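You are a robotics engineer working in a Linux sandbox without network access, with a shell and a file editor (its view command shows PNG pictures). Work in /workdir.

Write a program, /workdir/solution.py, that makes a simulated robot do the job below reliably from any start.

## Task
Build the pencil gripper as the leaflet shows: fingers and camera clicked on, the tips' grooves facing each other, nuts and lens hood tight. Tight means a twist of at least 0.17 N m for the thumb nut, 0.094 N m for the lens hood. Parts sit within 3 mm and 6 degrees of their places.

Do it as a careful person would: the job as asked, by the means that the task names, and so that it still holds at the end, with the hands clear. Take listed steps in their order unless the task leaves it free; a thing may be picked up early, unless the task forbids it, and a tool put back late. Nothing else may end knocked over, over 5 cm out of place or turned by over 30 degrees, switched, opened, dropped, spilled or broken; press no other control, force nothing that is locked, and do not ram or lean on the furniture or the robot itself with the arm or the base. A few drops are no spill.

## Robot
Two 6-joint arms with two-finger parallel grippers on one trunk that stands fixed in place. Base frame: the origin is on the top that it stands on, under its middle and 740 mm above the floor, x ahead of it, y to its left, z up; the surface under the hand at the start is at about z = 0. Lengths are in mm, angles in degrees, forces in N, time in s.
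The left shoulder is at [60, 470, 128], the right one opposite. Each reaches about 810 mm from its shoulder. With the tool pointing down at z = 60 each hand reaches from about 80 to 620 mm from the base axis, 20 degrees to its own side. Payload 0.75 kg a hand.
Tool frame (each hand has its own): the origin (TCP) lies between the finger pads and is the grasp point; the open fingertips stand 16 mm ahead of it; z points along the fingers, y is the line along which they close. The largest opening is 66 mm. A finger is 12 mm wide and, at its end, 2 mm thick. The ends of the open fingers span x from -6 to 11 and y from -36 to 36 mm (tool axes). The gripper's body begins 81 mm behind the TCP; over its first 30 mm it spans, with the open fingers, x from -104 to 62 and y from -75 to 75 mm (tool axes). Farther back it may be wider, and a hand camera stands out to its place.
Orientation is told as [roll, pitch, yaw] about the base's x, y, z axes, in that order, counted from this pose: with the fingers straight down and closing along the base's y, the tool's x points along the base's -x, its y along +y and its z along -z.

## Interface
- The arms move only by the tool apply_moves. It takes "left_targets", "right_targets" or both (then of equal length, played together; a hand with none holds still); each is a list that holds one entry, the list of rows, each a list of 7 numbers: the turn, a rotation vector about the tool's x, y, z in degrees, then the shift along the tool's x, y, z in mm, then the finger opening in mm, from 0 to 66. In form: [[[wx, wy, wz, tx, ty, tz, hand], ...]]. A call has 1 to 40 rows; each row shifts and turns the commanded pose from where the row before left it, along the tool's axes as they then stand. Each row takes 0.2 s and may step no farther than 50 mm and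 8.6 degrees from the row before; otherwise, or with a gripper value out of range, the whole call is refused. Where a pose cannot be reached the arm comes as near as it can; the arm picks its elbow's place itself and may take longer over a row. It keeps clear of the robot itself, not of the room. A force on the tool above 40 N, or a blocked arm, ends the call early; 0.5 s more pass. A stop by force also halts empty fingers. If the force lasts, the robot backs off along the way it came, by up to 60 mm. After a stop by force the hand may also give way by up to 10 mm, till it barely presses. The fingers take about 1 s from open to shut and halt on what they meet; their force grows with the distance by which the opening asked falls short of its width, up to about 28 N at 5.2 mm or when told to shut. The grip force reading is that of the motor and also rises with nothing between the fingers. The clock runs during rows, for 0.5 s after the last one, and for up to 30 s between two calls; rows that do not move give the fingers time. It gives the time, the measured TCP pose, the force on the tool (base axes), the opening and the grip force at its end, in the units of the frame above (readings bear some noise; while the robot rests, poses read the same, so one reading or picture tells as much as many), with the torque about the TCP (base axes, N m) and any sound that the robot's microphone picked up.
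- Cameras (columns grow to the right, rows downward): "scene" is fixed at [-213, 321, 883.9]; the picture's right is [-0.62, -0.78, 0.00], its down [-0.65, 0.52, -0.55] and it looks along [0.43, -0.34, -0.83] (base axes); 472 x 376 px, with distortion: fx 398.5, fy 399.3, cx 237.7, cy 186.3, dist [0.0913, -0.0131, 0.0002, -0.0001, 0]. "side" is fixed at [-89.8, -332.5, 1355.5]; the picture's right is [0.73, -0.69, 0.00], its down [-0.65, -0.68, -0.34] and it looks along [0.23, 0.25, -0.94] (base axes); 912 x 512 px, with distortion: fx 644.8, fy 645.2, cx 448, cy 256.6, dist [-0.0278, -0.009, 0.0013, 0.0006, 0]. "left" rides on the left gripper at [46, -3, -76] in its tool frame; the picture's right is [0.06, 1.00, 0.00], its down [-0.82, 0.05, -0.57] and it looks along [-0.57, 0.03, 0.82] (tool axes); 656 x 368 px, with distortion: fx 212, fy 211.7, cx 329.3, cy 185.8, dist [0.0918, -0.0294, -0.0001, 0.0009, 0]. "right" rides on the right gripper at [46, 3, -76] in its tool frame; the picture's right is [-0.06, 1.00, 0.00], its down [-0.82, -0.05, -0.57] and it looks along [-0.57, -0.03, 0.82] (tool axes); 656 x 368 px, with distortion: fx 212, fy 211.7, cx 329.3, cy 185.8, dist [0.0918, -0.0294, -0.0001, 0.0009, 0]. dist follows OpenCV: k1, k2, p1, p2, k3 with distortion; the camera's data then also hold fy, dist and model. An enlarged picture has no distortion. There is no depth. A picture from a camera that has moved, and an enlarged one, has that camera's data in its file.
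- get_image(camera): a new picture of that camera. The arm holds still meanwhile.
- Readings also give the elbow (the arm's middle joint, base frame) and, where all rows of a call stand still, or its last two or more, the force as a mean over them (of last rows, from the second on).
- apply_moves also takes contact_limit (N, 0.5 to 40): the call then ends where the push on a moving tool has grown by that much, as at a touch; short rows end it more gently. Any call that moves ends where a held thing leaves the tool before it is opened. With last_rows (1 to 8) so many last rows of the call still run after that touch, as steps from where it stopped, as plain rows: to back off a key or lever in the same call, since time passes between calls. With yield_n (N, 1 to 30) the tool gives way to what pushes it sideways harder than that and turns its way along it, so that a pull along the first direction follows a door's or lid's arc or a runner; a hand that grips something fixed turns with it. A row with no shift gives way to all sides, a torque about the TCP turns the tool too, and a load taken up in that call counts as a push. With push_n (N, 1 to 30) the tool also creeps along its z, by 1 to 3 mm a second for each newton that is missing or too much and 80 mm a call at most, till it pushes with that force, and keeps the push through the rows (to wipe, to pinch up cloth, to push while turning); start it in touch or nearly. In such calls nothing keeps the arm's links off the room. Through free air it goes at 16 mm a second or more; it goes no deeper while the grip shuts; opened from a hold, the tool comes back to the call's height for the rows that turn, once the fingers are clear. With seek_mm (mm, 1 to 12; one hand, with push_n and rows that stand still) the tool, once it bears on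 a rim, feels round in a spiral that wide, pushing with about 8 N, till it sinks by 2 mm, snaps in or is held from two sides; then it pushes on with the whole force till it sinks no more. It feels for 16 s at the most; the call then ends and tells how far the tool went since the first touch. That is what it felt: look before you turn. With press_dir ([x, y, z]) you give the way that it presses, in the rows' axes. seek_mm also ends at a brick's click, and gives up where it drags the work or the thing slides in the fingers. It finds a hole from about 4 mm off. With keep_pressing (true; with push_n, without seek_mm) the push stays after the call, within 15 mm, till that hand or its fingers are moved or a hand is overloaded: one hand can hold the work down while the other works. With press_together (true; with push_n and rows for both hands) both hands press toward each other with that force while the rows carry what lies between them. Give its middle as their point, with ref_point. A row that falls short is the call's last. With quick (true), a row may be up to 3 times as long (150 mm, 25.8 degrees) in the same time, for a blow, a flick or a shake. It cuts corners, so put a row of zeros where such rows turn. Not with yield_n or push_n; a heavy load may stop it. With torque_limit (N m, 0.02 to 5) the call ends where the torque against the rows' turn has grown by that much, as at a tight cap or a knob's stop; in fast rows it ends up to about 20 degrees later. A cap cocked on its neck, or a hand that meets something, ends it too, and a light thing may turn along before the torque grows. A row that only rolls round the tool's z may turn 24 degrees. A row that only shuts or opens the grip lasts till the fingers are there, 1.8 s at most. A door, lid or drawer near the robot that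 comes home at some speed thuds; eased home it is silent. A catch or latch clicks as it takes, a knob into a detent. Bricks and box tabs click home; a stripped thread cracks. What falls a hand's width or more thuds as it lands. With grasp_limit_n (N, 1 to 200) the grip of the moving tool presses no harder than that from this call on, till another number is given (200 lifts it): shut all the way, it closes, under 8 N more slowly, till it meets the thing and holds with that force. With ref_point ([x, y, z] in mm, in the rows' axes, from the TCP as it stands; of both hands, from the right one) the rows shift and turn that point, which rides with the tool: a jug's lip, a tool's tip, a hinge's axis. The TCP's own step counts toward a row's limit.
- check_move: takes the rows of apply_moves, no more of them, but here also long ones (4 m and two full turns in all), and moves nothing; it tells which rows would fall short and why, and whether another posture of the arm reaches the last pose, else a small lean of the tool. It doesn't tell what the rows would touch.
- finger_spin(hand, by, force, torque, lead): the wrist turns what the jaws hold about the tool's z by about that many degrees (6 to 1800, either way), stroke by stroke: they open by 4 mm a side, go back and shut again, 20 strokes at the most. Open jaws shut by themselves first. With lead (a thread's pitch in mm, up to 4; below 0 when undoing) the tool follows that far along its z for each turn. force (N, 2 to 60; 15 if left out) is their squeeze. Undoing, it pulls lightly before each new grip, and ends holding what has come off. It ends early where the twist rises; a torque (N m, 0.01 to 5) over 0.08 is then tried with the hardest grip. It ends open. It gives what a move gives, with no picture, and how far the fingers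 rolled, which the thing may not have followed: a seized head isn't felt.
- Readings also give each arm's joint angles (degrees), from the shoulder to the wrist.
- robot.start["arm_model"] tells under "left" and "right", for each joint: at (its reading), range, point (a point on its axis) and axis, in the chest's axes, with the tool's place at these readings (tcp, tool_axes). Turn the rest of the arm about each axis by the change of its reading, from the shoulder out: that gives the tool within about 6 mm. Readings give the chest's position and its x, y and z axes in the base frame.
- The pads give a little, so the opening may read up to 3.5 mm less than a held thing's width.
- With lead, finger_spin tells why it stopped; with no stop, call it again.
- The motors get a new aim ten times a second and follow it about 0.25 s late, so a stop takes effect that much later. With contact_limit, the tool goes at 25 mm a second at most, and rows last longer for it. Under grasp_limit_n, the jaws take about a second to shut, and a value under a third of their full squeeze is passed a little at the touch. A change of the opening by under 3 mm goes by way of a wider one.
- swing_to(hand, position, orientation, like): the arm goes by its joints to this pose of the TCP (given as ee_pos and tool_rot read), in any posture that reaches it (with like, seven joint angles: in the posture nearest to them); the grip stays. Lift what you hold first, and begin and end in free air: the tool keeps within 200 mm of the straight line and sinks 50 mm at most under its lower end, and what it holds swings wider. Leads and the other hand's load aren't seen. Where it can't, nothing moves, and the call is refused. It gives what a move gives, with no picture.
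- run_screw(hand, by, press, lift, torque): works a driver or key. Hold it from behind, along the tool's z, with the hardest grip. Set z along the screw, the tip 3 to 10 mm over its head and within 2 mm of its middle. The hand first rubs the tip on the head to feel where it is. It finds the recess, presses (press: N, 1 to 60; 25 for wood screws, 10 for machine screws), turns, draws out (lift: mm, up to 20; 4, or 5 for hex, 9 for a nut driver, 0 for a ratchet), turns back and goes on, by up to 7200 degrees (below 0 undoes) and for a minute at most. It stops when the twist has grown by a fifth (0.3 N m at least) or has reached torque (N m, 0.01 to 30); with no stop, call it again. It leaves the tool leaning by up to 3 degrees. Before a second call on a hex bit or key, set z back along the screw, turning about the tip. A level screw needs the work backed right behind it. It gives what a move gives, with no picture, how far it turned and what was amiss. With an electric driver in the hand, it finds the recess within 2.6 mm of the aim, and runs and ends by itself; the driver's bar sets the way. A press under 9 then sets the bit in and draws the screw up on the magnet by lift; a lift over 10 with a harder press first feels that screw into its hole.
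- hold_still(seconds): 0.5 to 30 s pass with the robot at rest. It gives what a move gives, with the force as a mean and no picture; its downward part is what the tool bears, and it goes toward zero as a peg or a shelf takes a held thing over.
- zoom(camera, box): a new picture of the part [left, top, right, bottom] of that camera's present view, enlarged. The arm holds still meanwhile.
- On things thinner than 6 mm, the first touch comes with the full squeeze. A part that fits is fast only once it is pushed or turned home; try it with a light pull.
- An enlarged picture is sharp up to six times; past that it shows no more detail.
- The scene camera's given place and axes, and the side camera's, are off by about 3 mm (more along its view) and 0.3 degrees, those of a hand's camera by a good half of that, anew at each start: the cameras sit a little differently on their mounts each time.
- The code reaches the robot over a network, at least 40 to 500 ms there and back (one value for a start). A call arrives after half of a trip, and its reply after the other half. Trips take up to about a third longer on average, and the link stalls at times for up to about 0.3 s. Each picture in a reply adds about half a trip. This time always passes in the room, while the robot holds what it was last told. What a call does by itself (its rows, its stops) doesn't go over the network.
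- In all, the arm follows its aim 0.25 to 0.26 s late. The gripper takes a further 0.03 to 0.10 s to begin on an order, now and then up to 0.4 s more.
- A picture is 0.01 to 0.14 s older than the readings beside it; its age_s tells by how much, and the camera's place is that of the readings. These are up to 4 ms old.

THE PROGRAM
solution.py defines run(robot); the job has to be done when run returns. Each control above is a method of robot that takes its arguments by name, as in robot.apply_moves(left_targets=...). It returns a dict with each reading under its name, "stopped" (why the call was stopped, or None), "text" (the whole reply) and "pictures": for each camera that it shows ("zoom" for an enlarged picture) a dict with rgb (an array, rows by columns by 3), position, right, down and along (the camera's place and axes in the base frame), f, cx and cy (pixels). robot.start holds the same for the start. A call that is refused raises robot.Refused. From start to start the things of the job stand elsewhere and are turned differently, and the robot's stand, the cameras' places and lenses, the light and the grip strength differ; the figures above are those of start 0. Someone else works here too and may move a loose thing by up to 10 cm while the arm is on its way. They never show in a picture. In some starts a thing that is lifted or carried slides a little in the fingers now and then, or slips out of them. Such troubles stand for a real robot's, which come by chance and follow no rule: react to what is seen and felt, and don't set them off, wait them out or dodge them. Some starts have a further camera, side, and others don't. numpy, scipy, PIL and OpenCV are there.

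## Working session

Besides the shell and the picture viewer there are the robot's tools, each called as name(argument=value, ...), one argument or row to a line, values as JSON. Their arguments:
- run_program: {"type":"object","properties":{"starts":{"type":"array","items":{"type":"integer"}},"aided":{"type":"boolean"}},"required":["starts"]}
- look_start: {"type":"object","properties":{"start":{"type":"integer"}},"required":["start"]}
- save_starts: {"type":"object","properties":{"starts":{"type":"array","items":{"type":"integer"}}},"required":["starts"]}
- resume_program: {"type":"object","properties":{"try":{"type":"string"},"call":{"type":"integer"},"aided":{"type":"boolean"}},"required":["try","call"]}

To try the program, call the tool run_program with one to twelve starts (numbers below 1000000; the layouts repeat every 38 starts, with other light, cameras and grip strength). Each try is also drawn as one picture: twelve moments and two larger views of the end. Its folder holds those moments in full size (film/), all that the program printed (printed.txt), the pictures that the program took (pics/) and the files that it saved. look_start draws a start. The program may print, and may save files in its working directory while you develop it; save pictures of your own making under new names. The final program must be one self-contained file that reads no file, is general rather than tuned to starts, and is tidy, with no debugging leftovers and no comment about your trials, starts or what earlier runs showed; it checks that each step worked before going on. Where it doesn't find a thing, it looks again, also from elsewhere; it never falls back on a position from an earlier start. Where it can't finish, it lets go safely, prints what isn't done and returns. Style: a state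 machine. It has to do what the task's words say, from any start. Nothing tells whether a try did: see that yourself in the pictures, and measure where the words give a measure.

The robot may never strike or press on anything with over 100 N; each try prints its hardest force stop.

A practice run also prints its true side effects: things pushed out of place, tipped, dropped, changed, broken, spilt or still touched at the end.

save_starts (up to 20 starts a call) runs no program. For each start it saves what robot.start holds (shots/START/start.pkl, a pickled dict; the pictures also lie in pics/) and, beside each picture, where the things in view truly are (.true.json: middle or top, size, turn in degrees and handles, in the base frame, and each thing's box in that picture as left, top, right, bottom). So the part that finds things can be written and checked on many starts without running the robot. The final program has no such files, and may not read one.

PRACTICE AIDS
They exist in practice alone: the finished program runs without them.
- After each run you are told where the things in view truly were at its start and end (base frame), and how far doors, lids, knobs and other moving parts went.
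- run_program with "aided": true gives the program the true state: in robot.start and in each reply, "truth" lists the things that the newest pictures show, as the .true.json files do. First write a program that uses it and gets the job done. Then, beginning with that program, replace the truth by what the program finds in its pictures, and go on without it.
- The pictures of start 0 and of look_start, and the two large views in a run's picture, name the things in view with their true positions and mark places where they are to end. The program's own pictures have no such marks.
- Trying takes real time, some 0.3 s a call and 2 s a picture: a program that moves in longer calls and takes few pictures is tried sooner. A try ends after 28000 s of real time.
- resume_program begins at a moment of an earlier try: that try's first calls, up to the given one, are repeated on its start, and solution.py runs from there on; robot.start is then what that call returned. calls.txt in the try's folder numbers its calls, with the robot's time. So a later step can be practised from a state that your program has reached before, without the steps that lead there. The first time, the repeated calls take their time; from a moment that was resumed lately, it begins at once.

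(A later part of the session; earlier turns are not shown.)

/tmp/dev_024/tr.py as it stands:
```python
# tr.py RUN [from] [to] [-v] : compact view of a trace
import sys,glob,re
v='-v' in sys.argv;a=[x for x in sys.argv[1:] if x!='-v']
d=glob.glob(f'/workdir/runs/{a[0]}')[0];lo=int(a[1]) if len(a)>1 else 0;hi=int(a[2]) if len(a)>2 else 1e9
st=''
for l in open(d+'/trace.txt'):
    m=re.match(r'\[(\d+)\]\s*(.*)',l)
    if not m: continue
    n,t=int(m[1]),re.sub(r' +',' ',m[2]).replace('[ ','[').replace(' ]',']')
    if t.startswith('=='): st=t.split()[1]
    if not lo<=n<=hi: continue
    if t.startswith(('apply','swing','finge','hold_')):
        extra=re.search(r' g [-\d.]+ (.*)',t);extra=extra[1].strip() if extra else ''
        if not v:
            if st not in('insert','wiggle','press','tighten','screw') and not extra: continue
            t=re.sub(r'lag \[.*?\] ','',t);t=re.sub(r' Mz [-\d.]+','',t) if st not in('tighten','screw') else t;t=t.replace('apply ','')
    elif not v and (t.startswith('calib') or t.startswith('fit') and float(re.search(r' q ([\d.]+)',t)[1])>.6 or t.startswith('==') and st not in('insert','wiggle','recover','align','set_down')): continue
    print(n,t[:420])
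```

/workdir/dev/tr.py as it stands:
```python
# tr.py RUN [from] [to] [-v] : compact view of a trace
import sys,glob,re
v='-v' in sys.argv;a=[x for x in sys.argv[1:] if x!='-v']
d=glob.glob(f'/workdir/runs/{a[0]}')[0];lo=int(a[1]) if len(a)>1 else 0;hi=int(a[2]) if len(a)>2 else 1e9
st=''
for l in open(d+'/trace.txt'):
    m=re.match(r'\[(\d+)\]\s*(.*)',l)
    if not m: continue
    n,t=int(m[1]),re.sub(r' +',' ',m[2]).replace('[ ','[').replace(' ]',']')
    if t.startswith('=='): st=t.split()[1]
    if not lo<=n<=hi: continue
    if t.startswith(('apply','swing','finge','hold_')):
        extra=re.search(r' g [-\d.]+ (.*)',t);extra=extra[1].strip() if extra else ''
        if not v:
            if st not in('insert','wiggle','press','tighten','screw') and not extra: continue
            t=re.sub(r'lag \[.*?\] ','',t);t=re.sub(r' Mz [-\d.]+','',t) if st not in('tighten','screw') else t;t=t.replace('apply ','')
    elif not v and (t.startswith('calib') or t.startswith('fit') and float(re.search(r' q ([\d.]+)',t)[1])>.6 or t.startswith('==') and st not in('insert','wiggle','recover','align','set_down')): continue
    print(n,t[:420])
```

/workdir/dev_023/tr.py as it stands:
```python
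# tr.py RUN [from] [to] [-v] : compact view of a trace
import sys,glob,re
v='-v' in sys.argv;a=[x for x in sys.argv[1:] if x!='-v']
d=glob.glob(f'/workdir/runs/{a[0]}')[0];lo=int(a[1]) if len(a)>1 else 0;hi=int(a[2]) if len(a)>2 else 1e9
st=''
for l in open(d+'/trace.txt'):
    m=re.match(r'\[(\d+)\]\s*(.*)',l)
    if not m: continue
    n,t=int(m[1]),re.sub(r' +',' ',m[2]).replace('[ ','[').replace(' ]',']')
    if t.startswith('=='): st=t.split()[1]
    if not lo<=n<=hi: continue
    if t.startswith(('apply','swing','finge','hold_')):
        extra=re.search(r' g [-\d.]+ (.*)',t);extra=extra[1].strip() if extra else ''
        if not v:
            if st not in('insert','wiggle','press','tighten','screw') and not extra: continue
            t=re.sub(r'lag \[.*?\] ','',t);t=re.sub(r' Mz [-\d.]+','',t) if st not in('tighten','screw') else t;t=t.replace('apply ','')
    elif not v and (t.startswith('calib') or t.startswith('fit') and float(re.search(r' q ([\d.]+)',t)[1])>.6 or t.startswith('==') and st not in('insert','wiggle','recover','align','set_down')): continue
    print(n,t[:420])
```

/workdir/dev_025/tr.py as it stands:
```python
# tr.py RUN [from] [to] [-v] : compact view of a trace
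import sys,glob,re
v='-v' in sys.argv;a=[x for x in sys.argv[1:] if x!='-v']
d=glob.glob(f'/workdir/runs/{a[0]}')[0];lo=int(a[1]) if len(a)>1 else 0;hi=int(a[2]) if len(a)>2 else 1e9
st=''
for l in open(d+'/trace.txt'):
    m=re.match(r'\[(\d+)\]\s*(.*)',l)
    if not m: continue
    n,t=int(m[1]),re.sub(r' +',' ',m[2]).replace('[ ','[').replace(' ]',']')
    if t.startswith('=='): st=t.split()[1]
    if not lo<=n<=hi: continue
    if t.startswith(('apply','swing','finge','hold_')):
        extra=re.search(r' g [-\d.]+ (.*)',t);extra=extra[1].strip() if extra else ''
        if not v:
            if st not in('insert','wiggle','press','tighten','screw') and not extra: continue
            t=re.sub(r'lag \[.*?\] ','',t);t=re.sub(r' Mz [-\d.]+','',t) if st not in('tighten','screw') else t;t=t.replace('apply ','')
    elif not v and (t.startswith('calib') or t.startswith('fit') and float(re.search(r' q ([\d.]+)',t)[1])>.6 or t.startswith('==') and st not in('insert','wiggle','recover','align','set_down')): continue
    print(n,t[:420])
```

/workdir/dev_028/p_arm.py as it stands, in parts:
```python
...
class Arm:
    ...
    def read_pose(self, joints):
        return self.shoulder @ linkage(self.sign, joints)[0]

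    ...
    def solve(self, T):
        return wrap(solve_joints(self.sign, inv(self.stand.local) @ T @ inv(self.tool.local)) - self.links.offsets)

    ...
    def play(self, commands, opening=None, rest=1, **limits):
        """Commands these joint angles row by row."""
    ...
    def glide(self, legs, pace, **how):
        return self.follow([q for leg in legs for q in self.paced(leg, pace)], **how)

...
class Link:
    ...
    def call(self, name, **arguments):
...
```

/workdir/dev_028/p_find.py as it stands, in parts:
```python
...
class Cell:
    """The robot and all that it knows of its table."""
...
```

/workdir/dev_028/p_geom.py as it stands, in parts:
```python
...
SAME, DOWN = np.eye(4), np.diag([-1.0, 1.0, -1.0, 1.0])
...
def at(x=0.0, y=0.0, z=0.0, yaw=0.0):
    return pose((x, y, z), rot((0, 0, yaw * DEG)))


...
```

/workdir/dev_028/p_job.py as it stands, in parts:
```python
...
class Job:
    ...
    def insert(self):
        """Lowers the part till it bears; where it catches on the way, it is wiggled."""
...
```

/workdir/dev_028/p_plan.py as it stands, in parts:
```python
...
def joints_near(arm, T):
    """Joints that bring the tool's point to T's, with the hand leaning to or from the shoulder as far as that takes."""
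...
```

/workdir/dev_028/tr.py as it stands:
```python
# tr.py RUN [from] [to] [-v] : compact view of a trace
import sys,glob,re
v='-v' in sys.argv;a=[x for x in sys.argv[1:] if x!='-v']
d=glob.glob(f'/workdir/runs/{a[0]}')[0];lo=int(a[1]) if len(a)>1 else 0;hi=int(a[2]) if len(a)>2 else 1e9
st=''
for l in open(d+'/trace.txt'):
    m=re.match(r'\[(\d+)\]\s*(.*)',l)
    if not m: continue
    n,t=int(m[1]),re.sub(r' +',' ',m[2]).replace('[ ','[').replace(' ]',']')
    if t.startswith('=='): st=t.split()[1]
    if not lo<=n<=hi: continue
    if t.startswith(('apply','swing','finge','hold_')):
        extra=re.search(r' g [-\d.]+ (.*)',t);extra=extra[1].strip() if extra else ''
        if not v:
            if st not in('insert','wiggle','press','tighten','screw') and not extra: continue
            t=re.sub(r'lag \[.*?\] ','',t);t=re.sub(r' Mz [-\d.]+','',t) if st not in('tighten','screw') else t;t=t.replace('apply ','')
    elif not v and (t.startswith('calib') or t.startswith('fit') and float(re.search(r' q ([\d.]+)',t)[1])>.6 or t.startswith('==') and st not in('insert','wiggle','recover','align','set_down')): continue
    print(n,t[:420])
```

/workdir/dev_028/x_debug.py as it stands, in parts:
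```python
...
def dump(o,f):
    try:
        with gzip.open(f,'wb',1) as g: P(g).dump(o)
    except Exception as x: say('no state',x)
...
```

```bash
cd /workdir/dev; for s in 36 25 31 35; do echo s$s; python tr.py 028_start$s | grep -E 'recover'; done; python tr.py 028_start36 | grep -B14 -A12 'recover' | cut -c1-170
```

```text
s36
497 == recover 11 cpu 119 the thumb nut is not where it was
786 == recover 15 cpu 160 the grooved tip is not fast in its seat
s25
144 == recover 2 cpu 72 the light ring is not where it was
261 == recover 4 cpu 99 the jaw guide does not go in
s31
200 == recover 3 cpu 78 the motor shell is not where it was
347 == recover 6 cpu 112 a part has left the hand
s35
272 == recover 5 cpu 87 a part has left the hand
915 == recover 18 cpu 164 the lens hood is not where it was
476 r 2 [271.5 -4.5 108.6] F [0.5 -1.2 -0.1] Mz 0.12 w 22.0 g 32.9 
477 r 2 [271.5 -4.5 108.6] F [1.3 2. -0.3] Mz 0.13 w 22.0 g 33.4 
478 r 2 [271.5 -4.5 108.6] F [0.8 1.3 -0.5] Mz 0.12 w 22.0 g 32.8 
479 r 2 [271.5 -4.5 108.6] F [0.3 0. -0.5] Mz 0.12 w 22.0 g 32.9 
480 r 2 [271.5 -4.5 108.6] F [-0.6 -1.4 0.] Mz 0.2 w 22.0 g 33.1 
481 r 2 [271.6 -4.4 108.5] F [1.7 5.2 2.6] Mz 0.24 w 22.0 g 33.3 
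482 r 2 [271.6 -4.3 108.6] F [-3. -7.8 0.9] Mz 0.24 w 22.0 g 33.3 
483 r 2 [271.6 -4.3 108.6] F [-0.2 -1.5 0.] Mz 0.23 w 22.0 g 33.3 
484 r 2 [271.7 -4.3 108.6] F [-1.3 -2.7 0.3] Mz 0.3 w 22.0 g 33.0 
485 r 2 [271.8 -4.4 108.6] F [1.3 2.6 1.6] Mz 0.28 w 22.0 g 32.8 
486 r 2 [272. -4.3 108.6] F [2.5 4. 3.9] Mz 0.36 w 22.0 g 32.4 
493 proof 0.78
493 MOUNTED thumb nut [0.02 -0.03 -0.01 0.35 -0.2 -0.26] base [271.86 -50.5 -0.03] -89.84
493 plan right thumb nut [355. 19. 0.] tilt 0 cost 1.9 lean 0 w 23.7 open 37.7 31.7 yaw 47 
497 == recover 11 cpu 119 the thumb nut is not where it was
507 SIGHTED thumb nut lay 3 [404. 79. 12.] up [-0. -0. -1.] score 0.61 q 0.62
507 guesses 2s [([404.0, 79.0, 1.0], 0.81), ([394.0, 80.0, 31.0], 0.55), ([391.0, 286.0, 30.0], 0.42)]
510 SIGHTED thumb nut lay 0 [400. 79. 12.] up [-0. -0. 1.] score 0.71 q 0.70
510 things [('nut', 399, 79, 0.71)]
510 plan left thumb nut [400. 79. -0.] tilt 0 cost 3.5 lean 0 w 23.7 open 37.7 37.7 yaw -16 RELAY [165. 0. 0.]
514 plan left thumb nut [400. 79. -0.] tilt 0 cost 3.0 lean 0 w 23.7 open 37.7 37.7 yaw -15 RELAY [165. 0. 0.]
524 == set_down 11 cpu 127
529 plan right thumb nut [165. -2. 0.] tilt 0 cost 0.5 lean 0 w 23.7 open 37.7 31.7 yaw 75 
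535 plan right thumb nut [165. -2. -0.] tilt 0 cost 0.0 lean 0 w 23.7 open 37.7 31.7 yaw 78 
545 plan right thumb nut [272. -96. 106.] tilt 4 cost 3.3 lean 5 w 23.7 open None 37.7 yaw 60 RELAY [165. 0. 0.]
548 == set_down 11 cpu 132
553 plan right thumb nut [166. -0. 0.] tilt 0 cost 0.0 lean 0 w 23.7 open 37.7 31.7 yaw 75 
--
749 plan right grooved tip [376. -153. 0.] tilt 0 cost 0.1 lean 0 w 18.3 open 32.3 26.3 yaw -53 
762 == align 15 cpu 157
770 == insert 15 cpu 158
770 part vs seat [-0.49 0.5 12.83 0.43 0.72 0.21] in hand [-0.45 -0.04 1.39 -0.26 0.09 0.08]
771 r 6 [276.7 -69.6 153.] F [5.8 10.3 1.6] h 128.4 w 18.0 g 32.5 
772 r 6 [278. -69. 148.9] F [2.3 2.9 9.9] h 124.3 w 18.0 g 33.1 
773 r 5 [277.8 -68.9 148.] F [2.6 3.4 11.8] h 123.4 w 18.0 g 32.9 
773 part vs seat [0.45 -0.97 0.43 -0.49 -0.48 -0.05] in hand [-0.45 -0.04 1.39 -0.26 0.09 0.08]
774 r 5 [277.1 -68.8 147.6] F [1.4 2.1 9.7] h 123.0 w 18.0 g 33.1 
774 part vs seat [0.5 -0.28 0.05 -0.36 -0.46 -0.04] in hand [-0.45 -0.04 1.39 -0.26 0.09 0.08]
774 part vs seat [0.5 -0.28 0.05 -0.36 -0.46 -0.04] in hand [-0.45 -0.04 1.39 -0.26 0.09 0.08]
780 proof 0.73
783 proof 0.84
786 proof 0.70
786 == recover 15 cpu 160 the grooved tip is not fast in its seat
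786 plan right grooved tip [275. -66. 122.] tilt 3 cost 1.1 lean 0 w 18.3 open 28.3 26.3 yaw 91 
790 plan right grooved tip [275. -66. 122.] tilt 5 cost 0.7 lean 0 w 18.3 open 28.3 26.3 yaw 90 
795 == insert 15 cpu 162
795 part vs seat [0.48 1.65 -0.99 4.35 0.17 0.35] in hand [-0.73 0. 0.05 0. 0.06 0.]
795 part vs seat [0.48 1.65 -0.99 4.35 0.17 0.35] in hand [-0.73 0. 0.05 0. 0.06 0.]
796 r 5 [276.4 -62.7 148.9] F [4.6 8.3 5.8] h 122.9 w 18.0 g 33.2 heard: snap
796 part vs seat [0.54 0.6 -0.06 -0.05 -0.79 -0.04] in hand [-0.73 0. 0.05 0. 0.06 0.]
796 part vs seat [0.54 0.6 -0.06 -0.05 -0.79 -0.04] in hand [-0.73 0. 0.05 0. 0.06 0.]
802 proof 0.80
802 MOUNTED grooved tip [0.6 -0.42 0.01 -1.18 0.18 -0.13] base [271.85 -50.48 -0.03] -89.85
802 plan right camera post [170. -61. -0.] tilt 0 cost 1.1 lean 0 w 18.8 open 32.75 26.75 yaw 40 
806 plan right camera post [170. -61. -0.] tilt 0 cost 0.6 lean 0 w 18.8 open 32.75 26.75 yaw 40 
```

```bash
cd /workdir/dev; grep -h heard ../runs/028_start36/trace.txt | cut -c1-200; python tr.py 028_start36 770 787 -v | cut -c1-170; for d in ../runs/028_*; do echo $(basename $d) $(grep -o 'heard: .*' $d/trace.txt | tr '\n' ' '); done
```

```text
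[676]      apply r 5 [273.7 -35.  126.8] lag [-0.04  0.38  0.23  0.05 -0.63  0.21] F [-1.  -2.1 10.4] h 87.3 Mz -0.01 w 6.8 g 33.2  heard: snap
[707]      apply r 5 [274.6 -66.  129.1] lag [-0.18  0.46  0.24 -0.03 -0.46 -0.18] F [-1.6 -3.2 11.7] h 88.4 Mz 0.01 w 6.8 g 32.8  heard: snap
[710]      apply r 1 [275.6 -65.9 132. ] lag [ 0.   -1.41  0.1  -0.01 -0.24  0.06] F [-3.9 -6.2 -3.2] h 91.3 Mz -0.01 w 6.8 g 33.3  heard: pop
[796]      apply r 5 [276.4 -62.7 148.9] lag [ 0.16 -1.72 -0.04 -0.45 -0.13  0.16] F [4.6 8.3 5.8] h 122.9 Mz 0.01 w 18.0 g 33.2  heard: snap
[852]      apply r 6 [323.4 -49.8  95.5] lag [-0.32 -2.52  0.25  0.29 -0.62 -0.3 ] F [5.7 9.8 1.6] h 68.4 Mz 0.01 w 26.8 g 32.7  heard: snap
770 apply r 3 [276.7 -69.3 160.4] lag [-0.03 -0.16 -0.43 0.01 0.12 -0.03] F [-2.1 -3. 0.6] h 135.8 Mz 0.0 w 18.0 g 33.3 
770 == insert 15 cpu 158
770 part vs seat [-0.49 0.5 12.83 0.43 0.72 0.21] in hand [-0.45 -0.04 1.39 -0.26 0.09 0.08]
771 apply r 6 [276.7 -69.6 153.] lag [-0.01 -2.32 -0.15 -0.06 -0.07 0.06] F [5.8 10.3 1.6] h 128.4 Mz 0.03 w 18.0 g 32.5 
772 apply r 6 [278. -69. 148.9] lag [0. 0.19 0.11 0.17 -0.01 -0.04] F [2.3 2.9 9.9] h 124.3 Mz 0.02 w 18.0 g 33.1 
773 apply r 5 [277.8 -68.9 148.] lag [-0.03 0.27 0.08 0.25 0.01 -0.12] F [2.6 3.4 11.8] h 123.4 Mz 0.01 w 18.0 g 32.9 
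773 == press 15 cpu 158
773 part vs seat [0.45 -0.97 0.43 -0.49 -0.48 -0.05] in hand [-0.45 -0.04 1.39 -0.26 0.09 0.08]
774 apply r 5 [277.1 -68.8 147.6] lag [-0.05 0.27 0.12 0.14 0.08 -0.22] F [1.4 2.1 9.7] h 123.0 Mz 0.05 w 18.0 g 33.1 
774 == centre 15 cpu 158
774 part vs seat [0.5 -0.28 0.05 -0.36 -0.46 -0.04] in hand [-0.45 -0.04 1.39 -0.26 0.09 0.08]
774 == release 15 cpu 158
774 part vs seat [0.5 -0.28 0.05 -0.36 -0.46 -0.04] in hand [-0.45 -0.04 1.39 -0.26 0.09 0.08]
775 apply r 1 [276.8 -68.7 147.6] lag [-0.01 -1.34 -0.33 -0.14 0.12 -0.02] F [-1.4 -0.6 -0.4] h 123.0 Mz 0.04 w 18.0 g 32.3 
776 apply r 3 [276.7 -68.8 148.] lag [-0.01 -1.33 -0.26 -0.17 -0.01 -0.02] F [-1.8 -2.7 -2.1] h 123.5 Mz -0.01 w 25.9 g 0.0 
777 apply r 9 [276.6 -70.4 192.6] lag [0.08 -2.23 -1.08 -0.03 0.44 0.13] F [0.5 1.3 -5.1] Mz -0.03 w 25.9 g 0.1 
777 == verify 15 cpu 158
778 apply r 3 [276.7 -70.2 193.3] lag [0.07 -2.21 -0.98 -0.05 0.42 0.13] F [1.4 2.2 -3.4] Mz 0.03 w 66.1 g 0.0 
779 swing r 0 [276.6 -70.2 193.6] lag [-0.02 -1.29 -0.42 -0.02 0.16 -0.02] F [-1.4 -2.4 -3.1] Mz 0.04 w 66.1 g 0.0 
780 fit right base q 0.91 n 1158 f 700 moved [0.11 -0.35 -0.74 -0.12 0.03 -0.02] 
780 proof 0.73
780 fit right grooved tip q 0.79 n 955 f 700 moved [1.06 2.1 -1.03 4.71 -0.11 0.04] 
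781 apply r 24 [270. -66.7 251.9] lag [0.01 -2.43 0.05 -0.04 -0.23 -0.4] F [4.8 10.8 4.2] Mz -0.08 w 66.1 g 0.2 
782 swing r 0 [270. -66.7 252.1] lag [-0.05 -1.31 -0.4 -0. 0.11 0.03] F [0.2 -0.5 -1.7] Mz 0.07 w 66.1 g 0.1 
783 fit right base q 0.79 n 642 f 823 moved [-0.42 0.08 -0.37 -0.02 0.05 0.03] 
783 proof 0.84
783 fit right grooved tip q 0.86 n 735 f 823 moved [0.85 2.15 -1.65 5.53 0.02 0.17] 
784 apply r 20 [273.6 -73.3 253.7] lag [-0.39 -2.12 0.02 0.43 -0.33 -0.51] F [4.9 10. 4.6] Mz -0.01 w 66.1 g 0.0 
785 swing r 0 [273.2 -73.5 253.7] lag [-0.06 -1.26 -0.39 -0.05 -0.03 -0.12] F [-1. -1.5 -2.3] Mz -0.01 w 66.1 g 0.0 
786 fit right base q 0.88 n 1428 f 814 moved [-0.45 0.17 -0.47 -0.05 0. -0.02] 
786 proof 0.70
786 fit right grooved tip q 0.76 n 926 f 814 moved [0.65 2.15 -1.6 5.27 0.37 0.45] 
786 == recover 15 cpu 160 the grooved tip is not fast in its seat
786 == choose 15 cpu 160
786 == approach 15 cpu 160
786 plan right grooved tip [275. -66. 122.] tilt 3 cost 1.1 lean 0 w 18.3 open 28.3 26.3 yaw 91 
787 apply r 11 [278.5 -63.8 191.3] lag [-0.09 -2.59 0.1 0.11 -0.32 -0.17] F [6.2 11.8 2.8] Mz -0.03 w 66.1 g 0.1 
028_start17 heard: snap heard: snap heard: snap
028_start18
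028_start25 heard: snap heard: snap heard: snap
028_start29 heard: snap heard: snap heard: snap
028_start30 heard: snap heard: snap heard: snap
028_start31 heard: snap heard: snap heard: snap
028_start32 heard: snap heard: snap heard: snap
028_start33 heard: snap heard: snap heard: snap
028_start34 heard: snap heard: snap heard: snap heard: pop
028_start35 heard: snap heard: snap heard: snap
028_start36 heard: snap heard: snap heard: pop heard: snap heard: snap
028_start37 heard: snap heard: snap heard: snap
```

```bash
cd /workdir/dev; for d in ../runs/02[3458]_*; do echo $(grep -m1 -o 'base \[.*\]' $d/trace.txt | tr -d '[]' | awk '{printf "%d,%d\n", int(($2+25-20)/50)*50+20, int(($3+1025)/50)*50-1000}') $(basename $d | sed 's/.*start//'); done | sort | uniq | awk '{a[$1]=a[$1]" "$2} END{for(k in a) print k":"a[k]}'; python tr.py 028_start25 | grep -B22 -A12 'does not go in' | cut -c1-170
```

```text
320,-50: 10 3 30
270,50: 17 24 35 4
270,0: 13
320,100: 1 15 22 25 33 5
320,50: 27 28
270,-50: 16 18 20 26 29 31 36 37 6
320,0: 11 12 19 2 21 32 34 7 8 9
270,100: 23
14: 
236 proof 0.73
236 MOUNTED motor shell [0.07 0.13 0.01 0.17 -0.04 0.14] base [327.91 95.22 0.01] -90.85
236 plan left jaw guide [279. 424. -0.] tilt 0 cost 0.9 lean 0 w 56.0 open 66 64 yaw -81 
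240 plan left jaw guide [279. 424. 0.] tilt 0 cost 0.4 lean 0 w 56.0 open 66 64 yaw -81 
250 fit left base q 0.00 n 0 f 212 moved [0. 0. 0. 0. 0. 0.] 
250 fit left motor shell q 0.00 n 0 f 212 moved [0. 0. 0. 0. 0. 0.] 
250 == align 4 cpu 99
252 fit left base q 0.00 n 0 f 212 moved [0.35 0.32 -0.12 -0.01 0.01 -0.03] 
252 fit left motor shell q 0.00 n 0 f 212 moved [0. 0. 0. 0. 0. 0.] 
253 == insert 4 cpu 99
253 part vs seat [-0.32 -0.62 28.32 -0.76 1.05 0.11] in hand [0.04 0. -0.7 0.24 -0.23 0.36]
254 l 6 [327.7 92. 106.3] F [3.5 -6.3 7.8] h 85.6 w 55.8 g 32.7 
255 l 6 [328. 92.1 106.4] F [-2.3 2.1 17.6] h 85.7 w 55.8 g 33.2 
255 == wiggle 4 cpu 99 2.0
256 l 20 [328. 92.6 106.1] F [2.7 -5.7 3.5] h 85.4 w 55.8 g 32.9 
257 l 6 [328.1 92.1 106.1] F [1. -1.5 19.] h 85.4 w 55.8 g 32.9 
257 == wiggle 4 cpu 99 3.0
258 l 20 [328.2 92.1 106.1] F [3.2 -6.4 4.3] h 85.4 w 55.8 g 33.0 
259 l 6 [328.2 92.2 106.1] F [-0.8 1.2 19.5] h 85.4 w 55.8 g 32.7 
259 == wiggle 4 cpu 99 4.0
260 l 20 [328.1 92. 106.5] F [2.8 -5.4 4.9] h 85.8 w 55.8 g 33.1 
261 l 6 [328.1 92.2 106.4] F [-1.7 3.3 16.5] h 85.7 w 55.8 g 33.1 
261 == recover 4 cpu 99 the jaw guide does not go in
268 fit left base q 0.00 n 0 f 212 moved [0. 0. 0. 0. 0. 0.] 
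268 fit left motor shell q 0.00 n 0 f 212 moved [0. 0. 0. 0. 0. 0.] 
268 == align 4 cpu 100
270 fit left base q 0.60 n 53 f 212 moved [0.02 0.23 0.01 -0.01 -0. -0.02] 
270 fit left motor shell q 0.00 n 0 f 212 moved [0. 0. 0. 0. 0. 0.] 
271 == insert 4 cpu 101
271 part vs seat [-0.21 -0.33 29.96 -0.72 0.72 0.05] in hand [0.06 -0.01 -0.74 0.17 -0.28 0.34]
272 l 6 [327.6 92. 106.3] F [5.4 -7.7 4.8] h 85.5 w 55.8 g 33.0 
273 l 6 [328. 92.1 106.4] F [-0.6 0.2 19.] h 85.6 w 55.8 g 33.0 
273 == wiggle 4 cpu 101 2.0
274 l 20 [327.9 92.7 106.2] F [4.8 -8.5 4.1] h 85.5 w 55.8 g 32.6 
275 l 6 [327.9 92.2 106.3] F [1. -0.4 19.5] h 85.5 w 55.8 g 32.9 
```

```bash
cd /workdir/dev; python tr.py 028_start36 705 713 -v | cut -c1-170; grep -n heard ../runs/028_start34/trace.txt | cut -c1-220
```

```text
705 apply r 3 [274.9 -65.7 135.5] lag [0.04 -0.16 -0.42 -0. 0.03 0.1] F [-1.6 -3.2 0.6] h 94.9 Mz 0.03 w 6.8 g 32.8 
705 == insert 13 cpu 150
705 part vs seat [-0.37 0.26 7.9 0.14 0.76 0.27] in hand [-0.06 -1.08 -1.15 -2.2 0.07 0.07]
706 apply r 6 [274.2 -66.3 130.3] lag [-0.19 -2.23 0.05 0.06 -0.35 -0.03] F [5.6 10. 2.4] h 89.6 Mz 0.02 w 6.8 g 32.9 
707 apply r 5 [274.6 -66. 129.1] lag [-0.18 0.46 0.24 -0.03 -0.46 -0.18] F [-1.6 -3.2 11.7] h 88.4 Mz 0.01 w 6.8 g 32.8 heard: snap
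707 == press 13 cpu 150
707 part vs seat [0.19 0.32 1.42 -0.19 -0.37 -0.06] in hand [-0.06 -1.08 -1.15 -2.2 0.07 0.07]
708 apply r 5 [274.9 -65.9 129.2] lag [0.02 0.48 0.34 -0.06 -0.53 -0.17] F [-1.6 -3.4 13.2] h 88.4 Mz 0.06 w 6.8 g 33.4 
708 == centre 13 cpu 150
708 part vs seat [0.29 0.08 1.45 -0.19 -0.42 -0.09] in hand [-0.06 -1.08 -1.15 -2.2 0.07 0.07]
709 apply r 3 [275.2 -66.9 130.2] lag [0.05 -1.45 0.02 -0.08 -0.1 0.13] F [-4.4 -6.7 -6.6] h 89.5 Mz -0.04 w 6.8 g 33.1 
709 == release 13 cpu 150
709 part vs seat [0.29 -0.28 2.54 -0.16 0. 0.] in hand [-0.06 -1.08 -1.15 -2.2 0.07 0.07]
710 apply r 1 [275.6 -65.9 132.] lag [0. -1.41 0.1 -0.01 -0.24 0.06] F [-3.9 -6.2 -3.2] h 91.3 Mz -0.01 w 6.8 g 33.3 heard: pop
711 apply r 3 [275.8 -65.6 132.5] lag [0. -1.42 0.2 -0.01 -0.27 0.05] F [-2.7 -5. -2.5] h 91.7 Mz -0.03 w 15.8 g 0.1 
712 apply r 9 [276. -64.7 178.6] lag [-0. -2.73 -0.51 -0.05 0.2 0.13] F [0.9 0.3 -4.3] Mz 0.04 w 15.8 g 0.0 
712 == verify 13 cpu 150
713 apply r 3 [276.1 -64.4 180.4] lag [-0. -2.64 -0.31 -0.06 0.11 0.09] F [2.2 3.1 -2.7] Mz 0.02 w 66.1 g 0.1 
959:[649]      apply l 5 [328.5  15.2 127.4] lag [-0.05  0.27 -0.09 -0.07  0.14  0.2 ] F [-2.1  2.1  7.7] h 87.5 Mz 0.01 w 7.0 g 23.6  heard: snap
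1024:[685]      apply r 5 [325.3 -18.4 127. ] lag [ 0.13 -1.86  0.08 -0.12 -0.19  0.11] F [ 7.6 11.6  7.1] h 86.8 Mz 0.0 w 7.0 g 22.6  heard: snap
2226:[1641]      apply r 6 [370.4  -1.4  96.5] lag [ 0.07 -2.45  0.39 -0.03 -0.43 -0.07] F [10.  14.4  2.8] h 69.2 Mz 0.05 w 27.0 g 22.8  heard: snap
2477:[1856]      apply r 2 [374.9  -0.4 120.5] lag [-0.05 -1.01 -0.17  0.08  0.22  0.38] F [ 8.5 12.4  3. ]  Mz 0.02 w 20.3 g 23.3  heard: pop
```

```bash
cd /workdir/dev; python tr.py 028_start34 1660 1886 -v | grep -v '^[0-9]* fit' | cut -c1-150 | awk 'NR<24 || NR>172'
```

```text
1660 apply r 15 [371.9 -1.7 129.8] lag [0.09 -2.62 -0.52 0.11 0.04 0.27] F [11.9 16.7 3.4] h 111.9 Mz 0.05 w 20.1 g 23.1 
1661 swing r 0 [371.9 -1.3 127.9] lag [-0.06 -1.62 -0.62 -0.01 0.26 0.] F [8.9 12.9 3.2] h 110.0 Mz 0.0 w 20.1 g 22.8 
1662 == align 18 cpu 687
1663 apply r 3 [372.9 -1.8 122.] lag [-0.26 -0.86 0.48 0.3 -0.51 -0.12] F [-5.8 -7.8 -1.4] h 104.1 Mz -0.04 w 20.1 g 23.0 
1665 apply r 3 [373.1 -0.3 125.5] lag [0. -1.67 0.58 0.02 -0.59 0.04] F [1.3 1.7 0.9] h 107.7 Mz 0.03 w 20.1 g 22.9 
1666 apply r 3 [372.5 -1.2 120.6] lag [-0.07 -0.91 0.26 0.09 -0.32 0.03] F [-8. -10.9 -2.7] h 102.8 Mz -0.01 w 20.1 g 23.1 
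1668 apply r 3 [373.2 -0.8 116.7] lag [0.03 -3.26 0.19 -0.08 -0.17 -0.14] F [13.1 17.5 2.6] h 98.9 Mz 0.04 w 20.1 g 23.5 
1669 apply r 3 [372.4 -1.8 121.] lag [-0.05 -2.46 -1.23 0.02 0.61 -0.12] F [10.3 13.9 0.4] h 103.2 Mz -0.01 w 20.1 g 23.0 
1670 apply r 3 [373.4 -1. 122.9] lag [-0.03 -1.69 0.17 0.08 -0.39 -0.02] F [2.2 1.6 1.1] h 105.0 Mz 0.09 w 20.1 g 22.8 
1671 apply r 3 [372.3 -2.3 123.6] lag [-0.05 -1.74 0.02 0.25 -0.23 -0.11] F [-5.3 -7.6 -4.6] h 105.8 Mz 0.01 w 20.1 g 22.4 
1672 apply r 3 [373.1 -1.2 123.4] lag [-0. -0.53 -0.16 0.16 -0.27 -0.05] F [-0.6 -1.6 2.] h 105.6 Mz -0.01 w 20.1 g 22.9 
1674 apply r 3 [372.9 -1.1 114.] lag [-0.04 -1.04 0.6 0.01 -0.61 -0.02] F [-10.1 -14.9 -4.1] h 96.0 Mz -0.02 w 20.1 g 22.9 
1674 == insert 18 cpu 689
1674 part vs seat [0.09 0.11 3.56 -0.37 1.19 -0.18] in hand [1.18 -0.08 1.53 -0.19 -0.88 -0.22]
1674 == press 18 cpu 689
1674 part vs seat [0.09 0.11 3.56 -0.37 1.19 -0.18] in hand [1.18 -0.08 1.53 -0.19 -0.88 -0.22]
1675 apply r 5 [372.7 -1. 113.9] lag [0.13 -2.79 1.2 -0.11 -1.04 -0.22] F [11.3 14.6 6.8] h 95.9 Mz 0.03 w 20.1 g 23.0 
1675 == start_thread 18 cpu 689
1675 part vs seat [0.36 0.38 3.42 0.16 -0.19 -0.1] in hand [1.18 -0.08 1.53 -0.19 -0.88 -0.22]
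1676 apply r 1 [372.8 -1. 113.8] lag [-0.03 -1.57 -0.39 0. 0.06 -0.05] F [10.9 14.4 8.5] h 95.8 Mz 0.01 w 20.1 g 23.3 
1677 apply r 3 [372.9 -1. 113.9] lag [-0.02 -1.51 -0.48 0.03 0.14 -0.05] F [9.8 13.2 7.3] h 95.9 Mz -0.02 w 20.1 g 22.5 
1678 apply r 5 [372.8 -0.5 114.6] lag [-0.02 -1.5 -0.37 -0.08 0.14 0.13] F [-4.1 -4.8 -4.2] h 96.7 Mz 0.0 w 20.1 g 23.1 {'torque_limit': 0.08}
1679 apply r 1 [372.8 -0.3 114.9] lag [-0.05 -1.71 -0.08 0.03 -0.15 0.] F [4.4 5.7 0.9] h 96.9 Mz -0.01 w 20.1 g 22.8 
1828 apply r 6 [372.3 -2.4 112.9] lag [-0.06 -1.28 -0.85 -0.03 0.3 0.35] F [-6.3 -7.7 -0.6] Mz 0.01 w 20.1 g 22.7 {'torque_limit': 0.08}
1829 apply r 3 [372.1 -2.3 113.] lag [-0.02 -1.27 -0.84 -0.21 0.3 0.05] F [0.1 0.4 -0.5] Mz -0.03 w 30.0 g 0.1 
1830 apply r 4 [373. -2.3 113.8] lag [-0.02 -1.31 -0.61 -0.02 0.26 -0.08] F [6.7 10.3 3.] Mz 0.03 w 30.0 g 0.1 
1831 apply r 3 [372.3 -3.5 115.3] lag [-0.01 -1.29 -0.35 -0.04 -0.38 -0.06] F [-5.5 -7.6 0.4] Mz -0.01 w 20.1 g 23.2 
1832 apply r 6 [372.6 -2.4 114.4] lag [-0.01 -1.3 -0.52 -0.11 0.06 0.32] F [4.5 6.1 2.1] Mz 0.05 w 20.1 g 22.8 {'torque_limit': 0.08}
1833 apply r 3 [373. -2.7 114.4] lag [-0.02 -1.3 -0.52 0.06 0.04 0.25] F [-0.6 -1.1 -0.7] Mz 0.01 w 30.2 g 0.0 
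1834 apply r 4 [372.8 -2.8 114.4] lag [-0.02 -1.29 -0.53 -0.01 0.03 -0.15] F [-0.6 0. -0.6] Mz -0.05 w 30.2 g 0.0 
1835 apply r 3 [372.8 -0.9 113.7] lag [-0.05 -0.18 -0.59 -0.08 0.02 0.03] F [-2. -2.1 1.1] Mz -0.03 w 30.2 g 0.1 
1836 apply r 1 [372.4 -1.9 113.1] lag [-0.03 -1.51 -0.4 -0.03 -0.22 -0.04] F [1.6 2.7 0.] Mz 0.0 w 30.2 g 0.1 
1837 apply r 3 [372.6 -1.2 113.1] lag [-0.03 -1.49 -0.42 -0.07 0. -0.04] F [4.4 6.5 1.6] Mz 0.0 w 30.2 g 0.1 
1838 apply r 3 [373.4 -1.2 113.1] lag [0.02 -1.45 -0.51 -0.04 0.2 -0.02] F [7.1 9.7 4.6] Mz 0.0 w 20.9 g 22.9 
1839 apply r 6 [373.6 -2. 113.2] lag [0.12 -1.34 -0.69 -0.11 0.21 0.55] F [7.6 10.4 6.2] Mz 0.05 w 20.1 g 23.2 {'torque_limit': 0.08}
1840 apply r 3 [374.1 -2.3 113.1] lag [0.12 -1.33 -0.73 0.06 0.24 0.05] F [4.7 6. 2.1] Mz 0.0 w 30.2 g 0.0 
1841 apply r 4 [373.5 -1.8 114.5] lag [0.11 -1.35 -0.42 -0.16 -0.01 -0.07] F [-1.6 -2.3 -1.4] Mz -0.04 w 30.2 g 0.1 
1842 apply r 3 [373.8 -2. 114.5] lag [0.1 -1.31 -0.5 -0.04 0.08 -0.07] F [4.1 5.7 2.6] Mz 0.0 w 20.9 g 23.1 
1843 apply r 6 [373.9 -2.2 114.7] lag [0.14 -1.31 -0.47 -0.07 -0. 0.7] F [7.3 8.4 5.7] Mz 0.06 w 20.9 g 23.1 {'torque_limit': 0.08}
1844 apply r 3 [373.7 -2. 114.8] lag [0.07 -1.28 -0.5 0.08 0.03 0.11] F [1.4 1.4 0.8] Mz 0.04 w 29.8 g 0.0 
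1845 apply r 4 [373.8 -1.5 114.7] lag [0.07 -1.29 -0.52 -0.03 0.2 -0.18] F [1.1 0. 0.4] Mz -0.03 w 29.8 g 0.0 
1846 apply r 3 [373.5 -2. 114.8] lag [0.07 -1.28 -0.5 -0.02 0.01 0.12] F [-1.7 -2.9 0.3] Mz -0.05 w 21.1 g 23.3 
1847 apply r 6 [373.5 -2.3 114.9] lag [0.09 -1.32 -0.41 -0.01 -0.13 25.89] F [-5.6 -7.5 0.] Mz -0.01 w 21.1 g 22.6 {'torque_limit': 0.08} stopped in r
1847 == tighten 18 cpu 690
1848 apply r 3 [374.5 -2.1 114.1] lag [0.01 0.02 -0.18 0.18 0.37 0.01] F [5. 6.3 2.1] Mz -0.01 w 30.0 g 0.0 
1849 apply r 2 [373.4 -2.7 114.4] lag [-0.01 0.05 -0.19 0.06 0.05 -0.11] F [-5. -7.6 -2.9] Mz -0.03 w 30.0 g 0.0 
1850 apply r 3 [373.9 -1.3 115.1] lag [0.1 -0.17 -0.24 0.03 -0.11 0.13] F [-0.6 -1.3 -0.7] Mz 0.03 w 30.0 g 0.0 
1851 apply r 1 [374.8 -1.1 115.3] lag [-0.05 -1.3 -0.61 0.16 0.48 -0.01] F [8. 11.8 0.5] Mz 0.01 w 30.0 g 0.0 
1852 apply r 3 [374.7 -1. 116.5] lag [-0.07 -1.17 -0.62 0.18 0.45 -0.02] F [10.4 14.3 1.6] Mz 0.01 w 30.0 g 0.1 
1853 apply r 3 [374.3 -1.5 117.4] lag [-0.07 -1.04 -0.7 0.18 0.35 -0.02] F [5.3 7.2 0.2] Mz -0.02 w 20.3 g 22.8 
1854 apply r 2 [374.4 -1.4 117.8] lag [-0.08 -1.03 -0.63 0.2 0.32 0.17] F [0.4 -1.9 -0.7] Mz 0.03 w 20.3 g 23.3 
1855 apply r 2 [374.7 -1.6 118.2] lag [-0.07 -1.01 -0.6 0.27 0.31 0.77] F [1.7 1.4 0.1] Mz 0.09 w 20.3 g 22.8 
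1856 apply r 2 [374.9 -0.4 120.5] lag [-0.05 -1.01 -0.17 0.08 0.22 0.38] F [8.5 12.4 3.] Mz 0.02 w 20.3 g 23.3 heard: pop
1857 apply r 2 [375. -0.7 120.4] lag [-0.01 -0.97 -0.24 0.07 0.23 0.72] F [1.6 1.8 -2.4] Mz 0.02 w 20.3 g 23.3 
1858 apply r 2 [375.2 -0.8 120.4] lag [0.03 -0.8 -0.57 -0.01 0.52 0.94] F [12.3 14.6 5.6] Mz 0.12 w 20.3 g 23.0 
1859 apply r 2 [375.1 -1.3 120.1] lag [0.04 -0.77 -0.69 0.02 0.49 0.99] F [5.2 6.5 -0.8] Mz 0.13 w 20.3 g 23.1 
1860 apply r 2 [375. -1.6 120.3] lag [0.06 -0.72 -0.74 -0. 0.46 0.85] F [8.3 10.5 2.6] Mz 0.21 w 20.3 g 23.1 
1861 apply r 2 [374.9 -1.8 120.5] lag [0.03 -0.68 -0.78 0.09 0.41 1.15] F [2.6 3.4 -0.1] Mz 0.19 w 20.3 g 23.3 
1862 apply r 2 [374.8 -2.2 121.] lag [0.05 -0.68 -0.67 0.08 0.22 1.16] F [-5.8 -9.2 -6.6] Mz 0.19 w 20.3 g 22.9 
1862 == leave_thread 18 cpu 690
1863 apply r 5 [374.9 -2.5 121.5] lag [0. -1.78 -0.24 -0.08 0.18 0.65] F [12. 16.7 1.7] Mz 0.15 w 20.3 g 22.9 
1864 apply r 1 [375. -2.4 121.6] lag [-0.05 -1.31 -0.6 -0.01 0.31 0.48] F [11.1 15.1 3.3] Mz 0.14 w 20.3 g 22.6 
1865 apply r 3 [375.1 -2.4 121.7] lag [-0.05 -1.24 -0.7 -0.01 0.41 0.48] F [10.4 14.5 2.6] Mz 0.19 w 20.3 g 23.0 
1866 apply r 6 [375.4 -2.4 121.8] lag [-0.05 -1.73 0.15 0.08 -0.08 0.77] F [10.4 14.8 2.8] Mz 0.16 w 20.3 g 23.2 
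1867 apply r 1 [375.4 -2.5 122.] lag [-0.05 -1.37 -0.47 -0. 0.13 0.48] F [3.2 4.8 -2.7] Mz 0.13 w 20.3 g 22.4 
1868 apply r 3 [375.6 -2.5 122.6] lag [-0.03 -1.31 -0.45 0. 0.14 0.48] F [3.4 5.5 -1.7] Mz 0.12 w 20.3 g 23.4 
1869 apply r 7 [375.8 -2.8 122.6] lag [-0.02 -1.56 0.4 0.02 -0.4 0.46] F [9.9 13.6 4.] Mz 0.13 w 20.3 g 23.2 
1870 apply r 1 [375.8 -2.9 122.7] lag [-0.05 -1.23 -0.73 -0. 0.37 0.38] F [6.2 9.4 -0.7] Mz 0.1 w 20.3 g 23.0 
1871 apply r 3 [375.8 -3. 123.] lag [-0.05 -1.21 -0.73 -0. 0.35 0.38] F [5.4 8.2 -0.5] Mz 0.1 w 20.3 g 23.5 
1872 apply r 8 [376.5 -3.1 121.1] lag [-0.09 -0.11 0.09 0.28 -0.02 0.49] F [6.7 9.1 7.4] Mz 0.11 w 20.3 g 22.6 
1873 apply r 1 [376.3 -3.6 121.] lag [0. -1.42 -0.43 -0.11 -0.03 0.36] F [-0.8 -1. -5.] Mz 0.09 w 20.3 g 22.5 
1874 apply r 3 [376.7 -3.6 121.7] lag [0.03 -1.35 -0.42 -0.09 0. 0.37] F [-2.4 -2.6 -4.9] Mz 0.07 w 20.3 g 22.9 
1875 apply r 9 [378.8 -3.9 117.1] lag [0.05 0.93 0.33 0.26 -0.09 0.69] F [6.2 6.5 12.8] Mz 0.14 w 20.5 g 22.3 
1876 apply r 1 [378.9 -4.4 117.1] lag [-0.01 -1.36 -0.51 -0.03 0.11 0.52] F [3.3 3.9 -0.9] Mz 0.05 w 20.5 g 22.3 
1877 apply r 3 [379. -4.3 117.6] lag [0.02 -1.33 -0.46 -0.1 0.08 0.54] F [2. 3.5 -1.6] Mz 0.12 w 20.5 g 22.9 
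1878 apply r 3 [380. -3.4 118.6] lag [0.07 -1.23 -0.5 -0.15 0.5 0.57] F [7.3 10.9 0.5] Mz 0.0 w 29.4 g 0.1 
1878 == release 18 cpu 690
1879 apply r 1 [380.6 -3.4 119.2] lag [0.01 -1.36 -0.41 -0.05 0.2 0.06] F [6.9 10.5 0.] Mz -0.01 w 29.4 g 0.1 
1880 apply r 3 [380.8 -3.2 119.7] lag [0.02 -1.31 -0.42 -0.04 0.28 0.07] F [6.9 9.8 -0.] Mz 0.03 w 29.4 g 0.1 
1881 apply r 9 [381. -3.2 174.5] lag [-0.03 0.54 -0.68 0. 0.22 0.22] F [-9. -12. -6.1] Mz -0.02 w 29.4 g 0.1 
1881 == verify 18 cpu 690
1882 apply r 3 [381. -3.2 175.] lag [-0.03 0.53 -0.56 0. 0.14 0.22] F [-8.3 -11.6 -5.5] Mz 0.01 w 65.9 g 0.1 
1883 swing r 0 [381. -3.4 175.3] lag [-0.05 -1.33 -0.26 0.02 -0.04 -0.03] F [1.2 2.8 0.5] Mz -0.01 w 65.9 g 0.1 
1884 proof 0.72
1884 MOUNTED lens hood [-0.11 0.01 0.05 0.01 -0.05 -1.31] base [326.17 -0.88 -0.01] -90.19
1884 calib right [0.98 0.29 -0.28 -3.86 -0.91 0.67] [-0.58 2.45 0.93 -0.2 -0.19 0.08] [-1.7 -0.3 -1.63 -0.1 0.06 -0.01] [0.14 -0.12 -0.06 0.01 -0.01 -
1884 == choose 19 cpu 691
1884 == finish 19 cpu 691
1885 apply r 26 [375.9 -441.1 289.2] lag [-0.14 -1.55 -0.1 0.18 0.12 0.04] F [7. 1.1 3.3] Mz -0.07 w 65.9 g 0.0 
1886 swing r 0 [375.3 -441. 289.4] lag [-0.06 -1.18 -0.39 -0.02 -0.1 -0.01] F [-1.4 1.3 -3.7] Mz -0.08 w 65.9 g 0.1 
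1886 == report 19 cpu 691
```

```bash
cd /workdir/dev
cat build.py; cat > x_ik.py <<'E'
from p_job import *
import pickle
def run(robot):
    cell=Cell(robot);arm=cell.arms[1];log=[]
    def note(tag,q):
        r=last[0];log.append((tag,None if q is None else q.copy(),arm.joints.copy(),r['right_contact_force'],r.get('right_mean force'),r['right_wrist_torque'],r['t'],r['text'],r['stopped']))
    last=[None];call=cell.link.call
    def c(name,**k): last[0]=call(name,**k);return last[0]
    cell.link.call=c
    def swing(q):
        arm.command=arm.read_pose(q);ang=Rotation.from_matrix((arm.command@DOWN)[:3,:3]).as_euler('xyz',degrees=True)
        c('swing_to',hand='right',position=arm.command[:3,3].tolist(),orientation=ang.tolist(),like=np.insert(q,2,0).tolist())
    left=cell.arms[0];left.glide([[left.joints,joints_near(left,at(380,440,285)@DOWN)]],28)
    rng=np.random.default_rng(1)
    for span in (593,560):
        h=np.sqrt(span**2-242**2);q0=arm.solve(at(60+h*np.cos(1),-470+h*np.sin(1),170)@DOWN)
        arm.glide([[arm.joints,q0]],28)
        steps=[np.array([0,-.5,1,0,-.5,0])*s for s in (0,2,4,8,4,2,0,-2,-4,0)]+[np.array([0,a,b,0,c_,0]) for a,b,c_ in rng.uniform(-1,1,(14,3))*(2,2.5,1.5)]
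        for mode in ('rows','swing'):
            swing(q0);note(f'{span} {mode} start',q0)
            for s in steps:
                q=q0+s+(0,-1.3,-.3,0,0,0)
                if mode=='rows': arm.play([q],rest=2)
                else: swing(q)
                note(f'{span} {mode} step',q)
                for _ in range(2):
                    arm.play([],rest=4);note(f'{span} {mode} rest',q)
    pickle.dump(log,open('ik.pkl','wb'))
E
python build.py x_ik
```

```text
# build.py [extra dev files...]: concatenates the parts into ../solution.py
import sys,re,os
parts=[p for p in 'p_geom p_frames p_arm p_parts p_sight p_find p_plan p_job'.split() if os.path.exists(f'/workdir/dev/{p}.py')]
out=''
for p in parts+sys.argv[1:]:
    s=open(f'/workdir/dev/{p}.py').read();s=re.sub(r'^from [px]_\w+ import \*\n+','',s,flags=re.M)
    out+=s.rstrip('\n')+'\n\n\n'
open('/workdir/solution.py','w').write(out.rstrip('\n')+'\n')
compile(out,'solution.py','exec');print(out.count('\n'),'lines')
2491 lines
```

run_program(
  starts=[34],
)

```text
start 34: the program ran to its end; ended at 506 s after 295 calls; force stops 0; side effects: none; picture: runs/029_start34/film.png
truly, at the start (base frame, mm): gripper motor middle [465.0, 43.0, 28.0], turned -156.0 degrees; driver board middle [457.0, 224.0, 18.0], turned -108.0 degrees; light ring middle [157.0, 194.0, 4.0], turned 105.0 degrees; motor shell middle [335.0, 194.0, 12.0], turned -90.0 degrees; jaw guide middle [468.0, 337.0, 8.0], turned 151.0 degrees; pinion middle [236.0, -324.0, 5.0], turned 168.0 degrees; slotted cover middle [272.0, 342.0, 15.0], turned -58.0 degrees; ball bearing middle [286.0, -153.0, 5.0], turned -100.0 degrees; toothed jaw middle [124.0, -138.0, 17.0], turned 137.0 degrees; grooved tip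 middle [486.0, -326.0, 15.0], turned 150.0 degrees; toothed jaw middle [395.0, -286.0, 17.0], turned -96.0 degrees; grooved tip middle [240.0, -375.0, 15.0], turned 100.0 degrees; camera post middle [395.0, 192.0, 25.0], turned 79.0 degrees; thumb nut middle [406.0, -185.0, 12.0], turned -174.0 degrees; gripper finger middle [190.0, -86.0, 26.0], turned -170.0 degrees; thumb nut middle [397.0, 98.0, 12.0], turned -57.0 degrees
truly, at the end (base frame, mm): gripper motor middle [465.0, 43.0, 28.0], turned -156.0 degrees; driver board middle [457.0, 224.0, 18.0], turned -108.0 degrees; light ring middle [157.0, 194.0, 4.0], turned 105.0 degrees; motor shell middle [335.0, 194.0, 12.0], turned -90.0 degrees; jaw guide middle [468.0, 337.0, 8.0], turned 151.0 degrees; pinion middle [236.0, -324.0, 5.0], turned 168.0 degrees; slotted cover middle [272.0, 342.0, 15.0], turned -58.0 degrees; ball bearing middle [286.0, -153.0, 5.0], turned -100.0 degrees; toothed jaw middle [124.0, -138.0, 17.0], turned 137.0 degrees; grooved tip middle [486.0, -326.0, 15.0], turned 150.0 degrees; toothed jaw middle [395.0, -286.0, 17.0], turned -96.0 degrees; grooved tip middle [240.0, -375.0, 15.0], turned 100.0 degrees; camera post middle [395.0, 192.0, 25.0], turned 79.0 degrees; thumb nut middle [406.0, -185.0, 12.0], turned -174.0 degrees; gripper finger middle [190.0, -86.0, 26.0], turned -170.0 degrees; thumb nut middle [397.0, 98.0, 12.0], turned -57.0 degrees
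```

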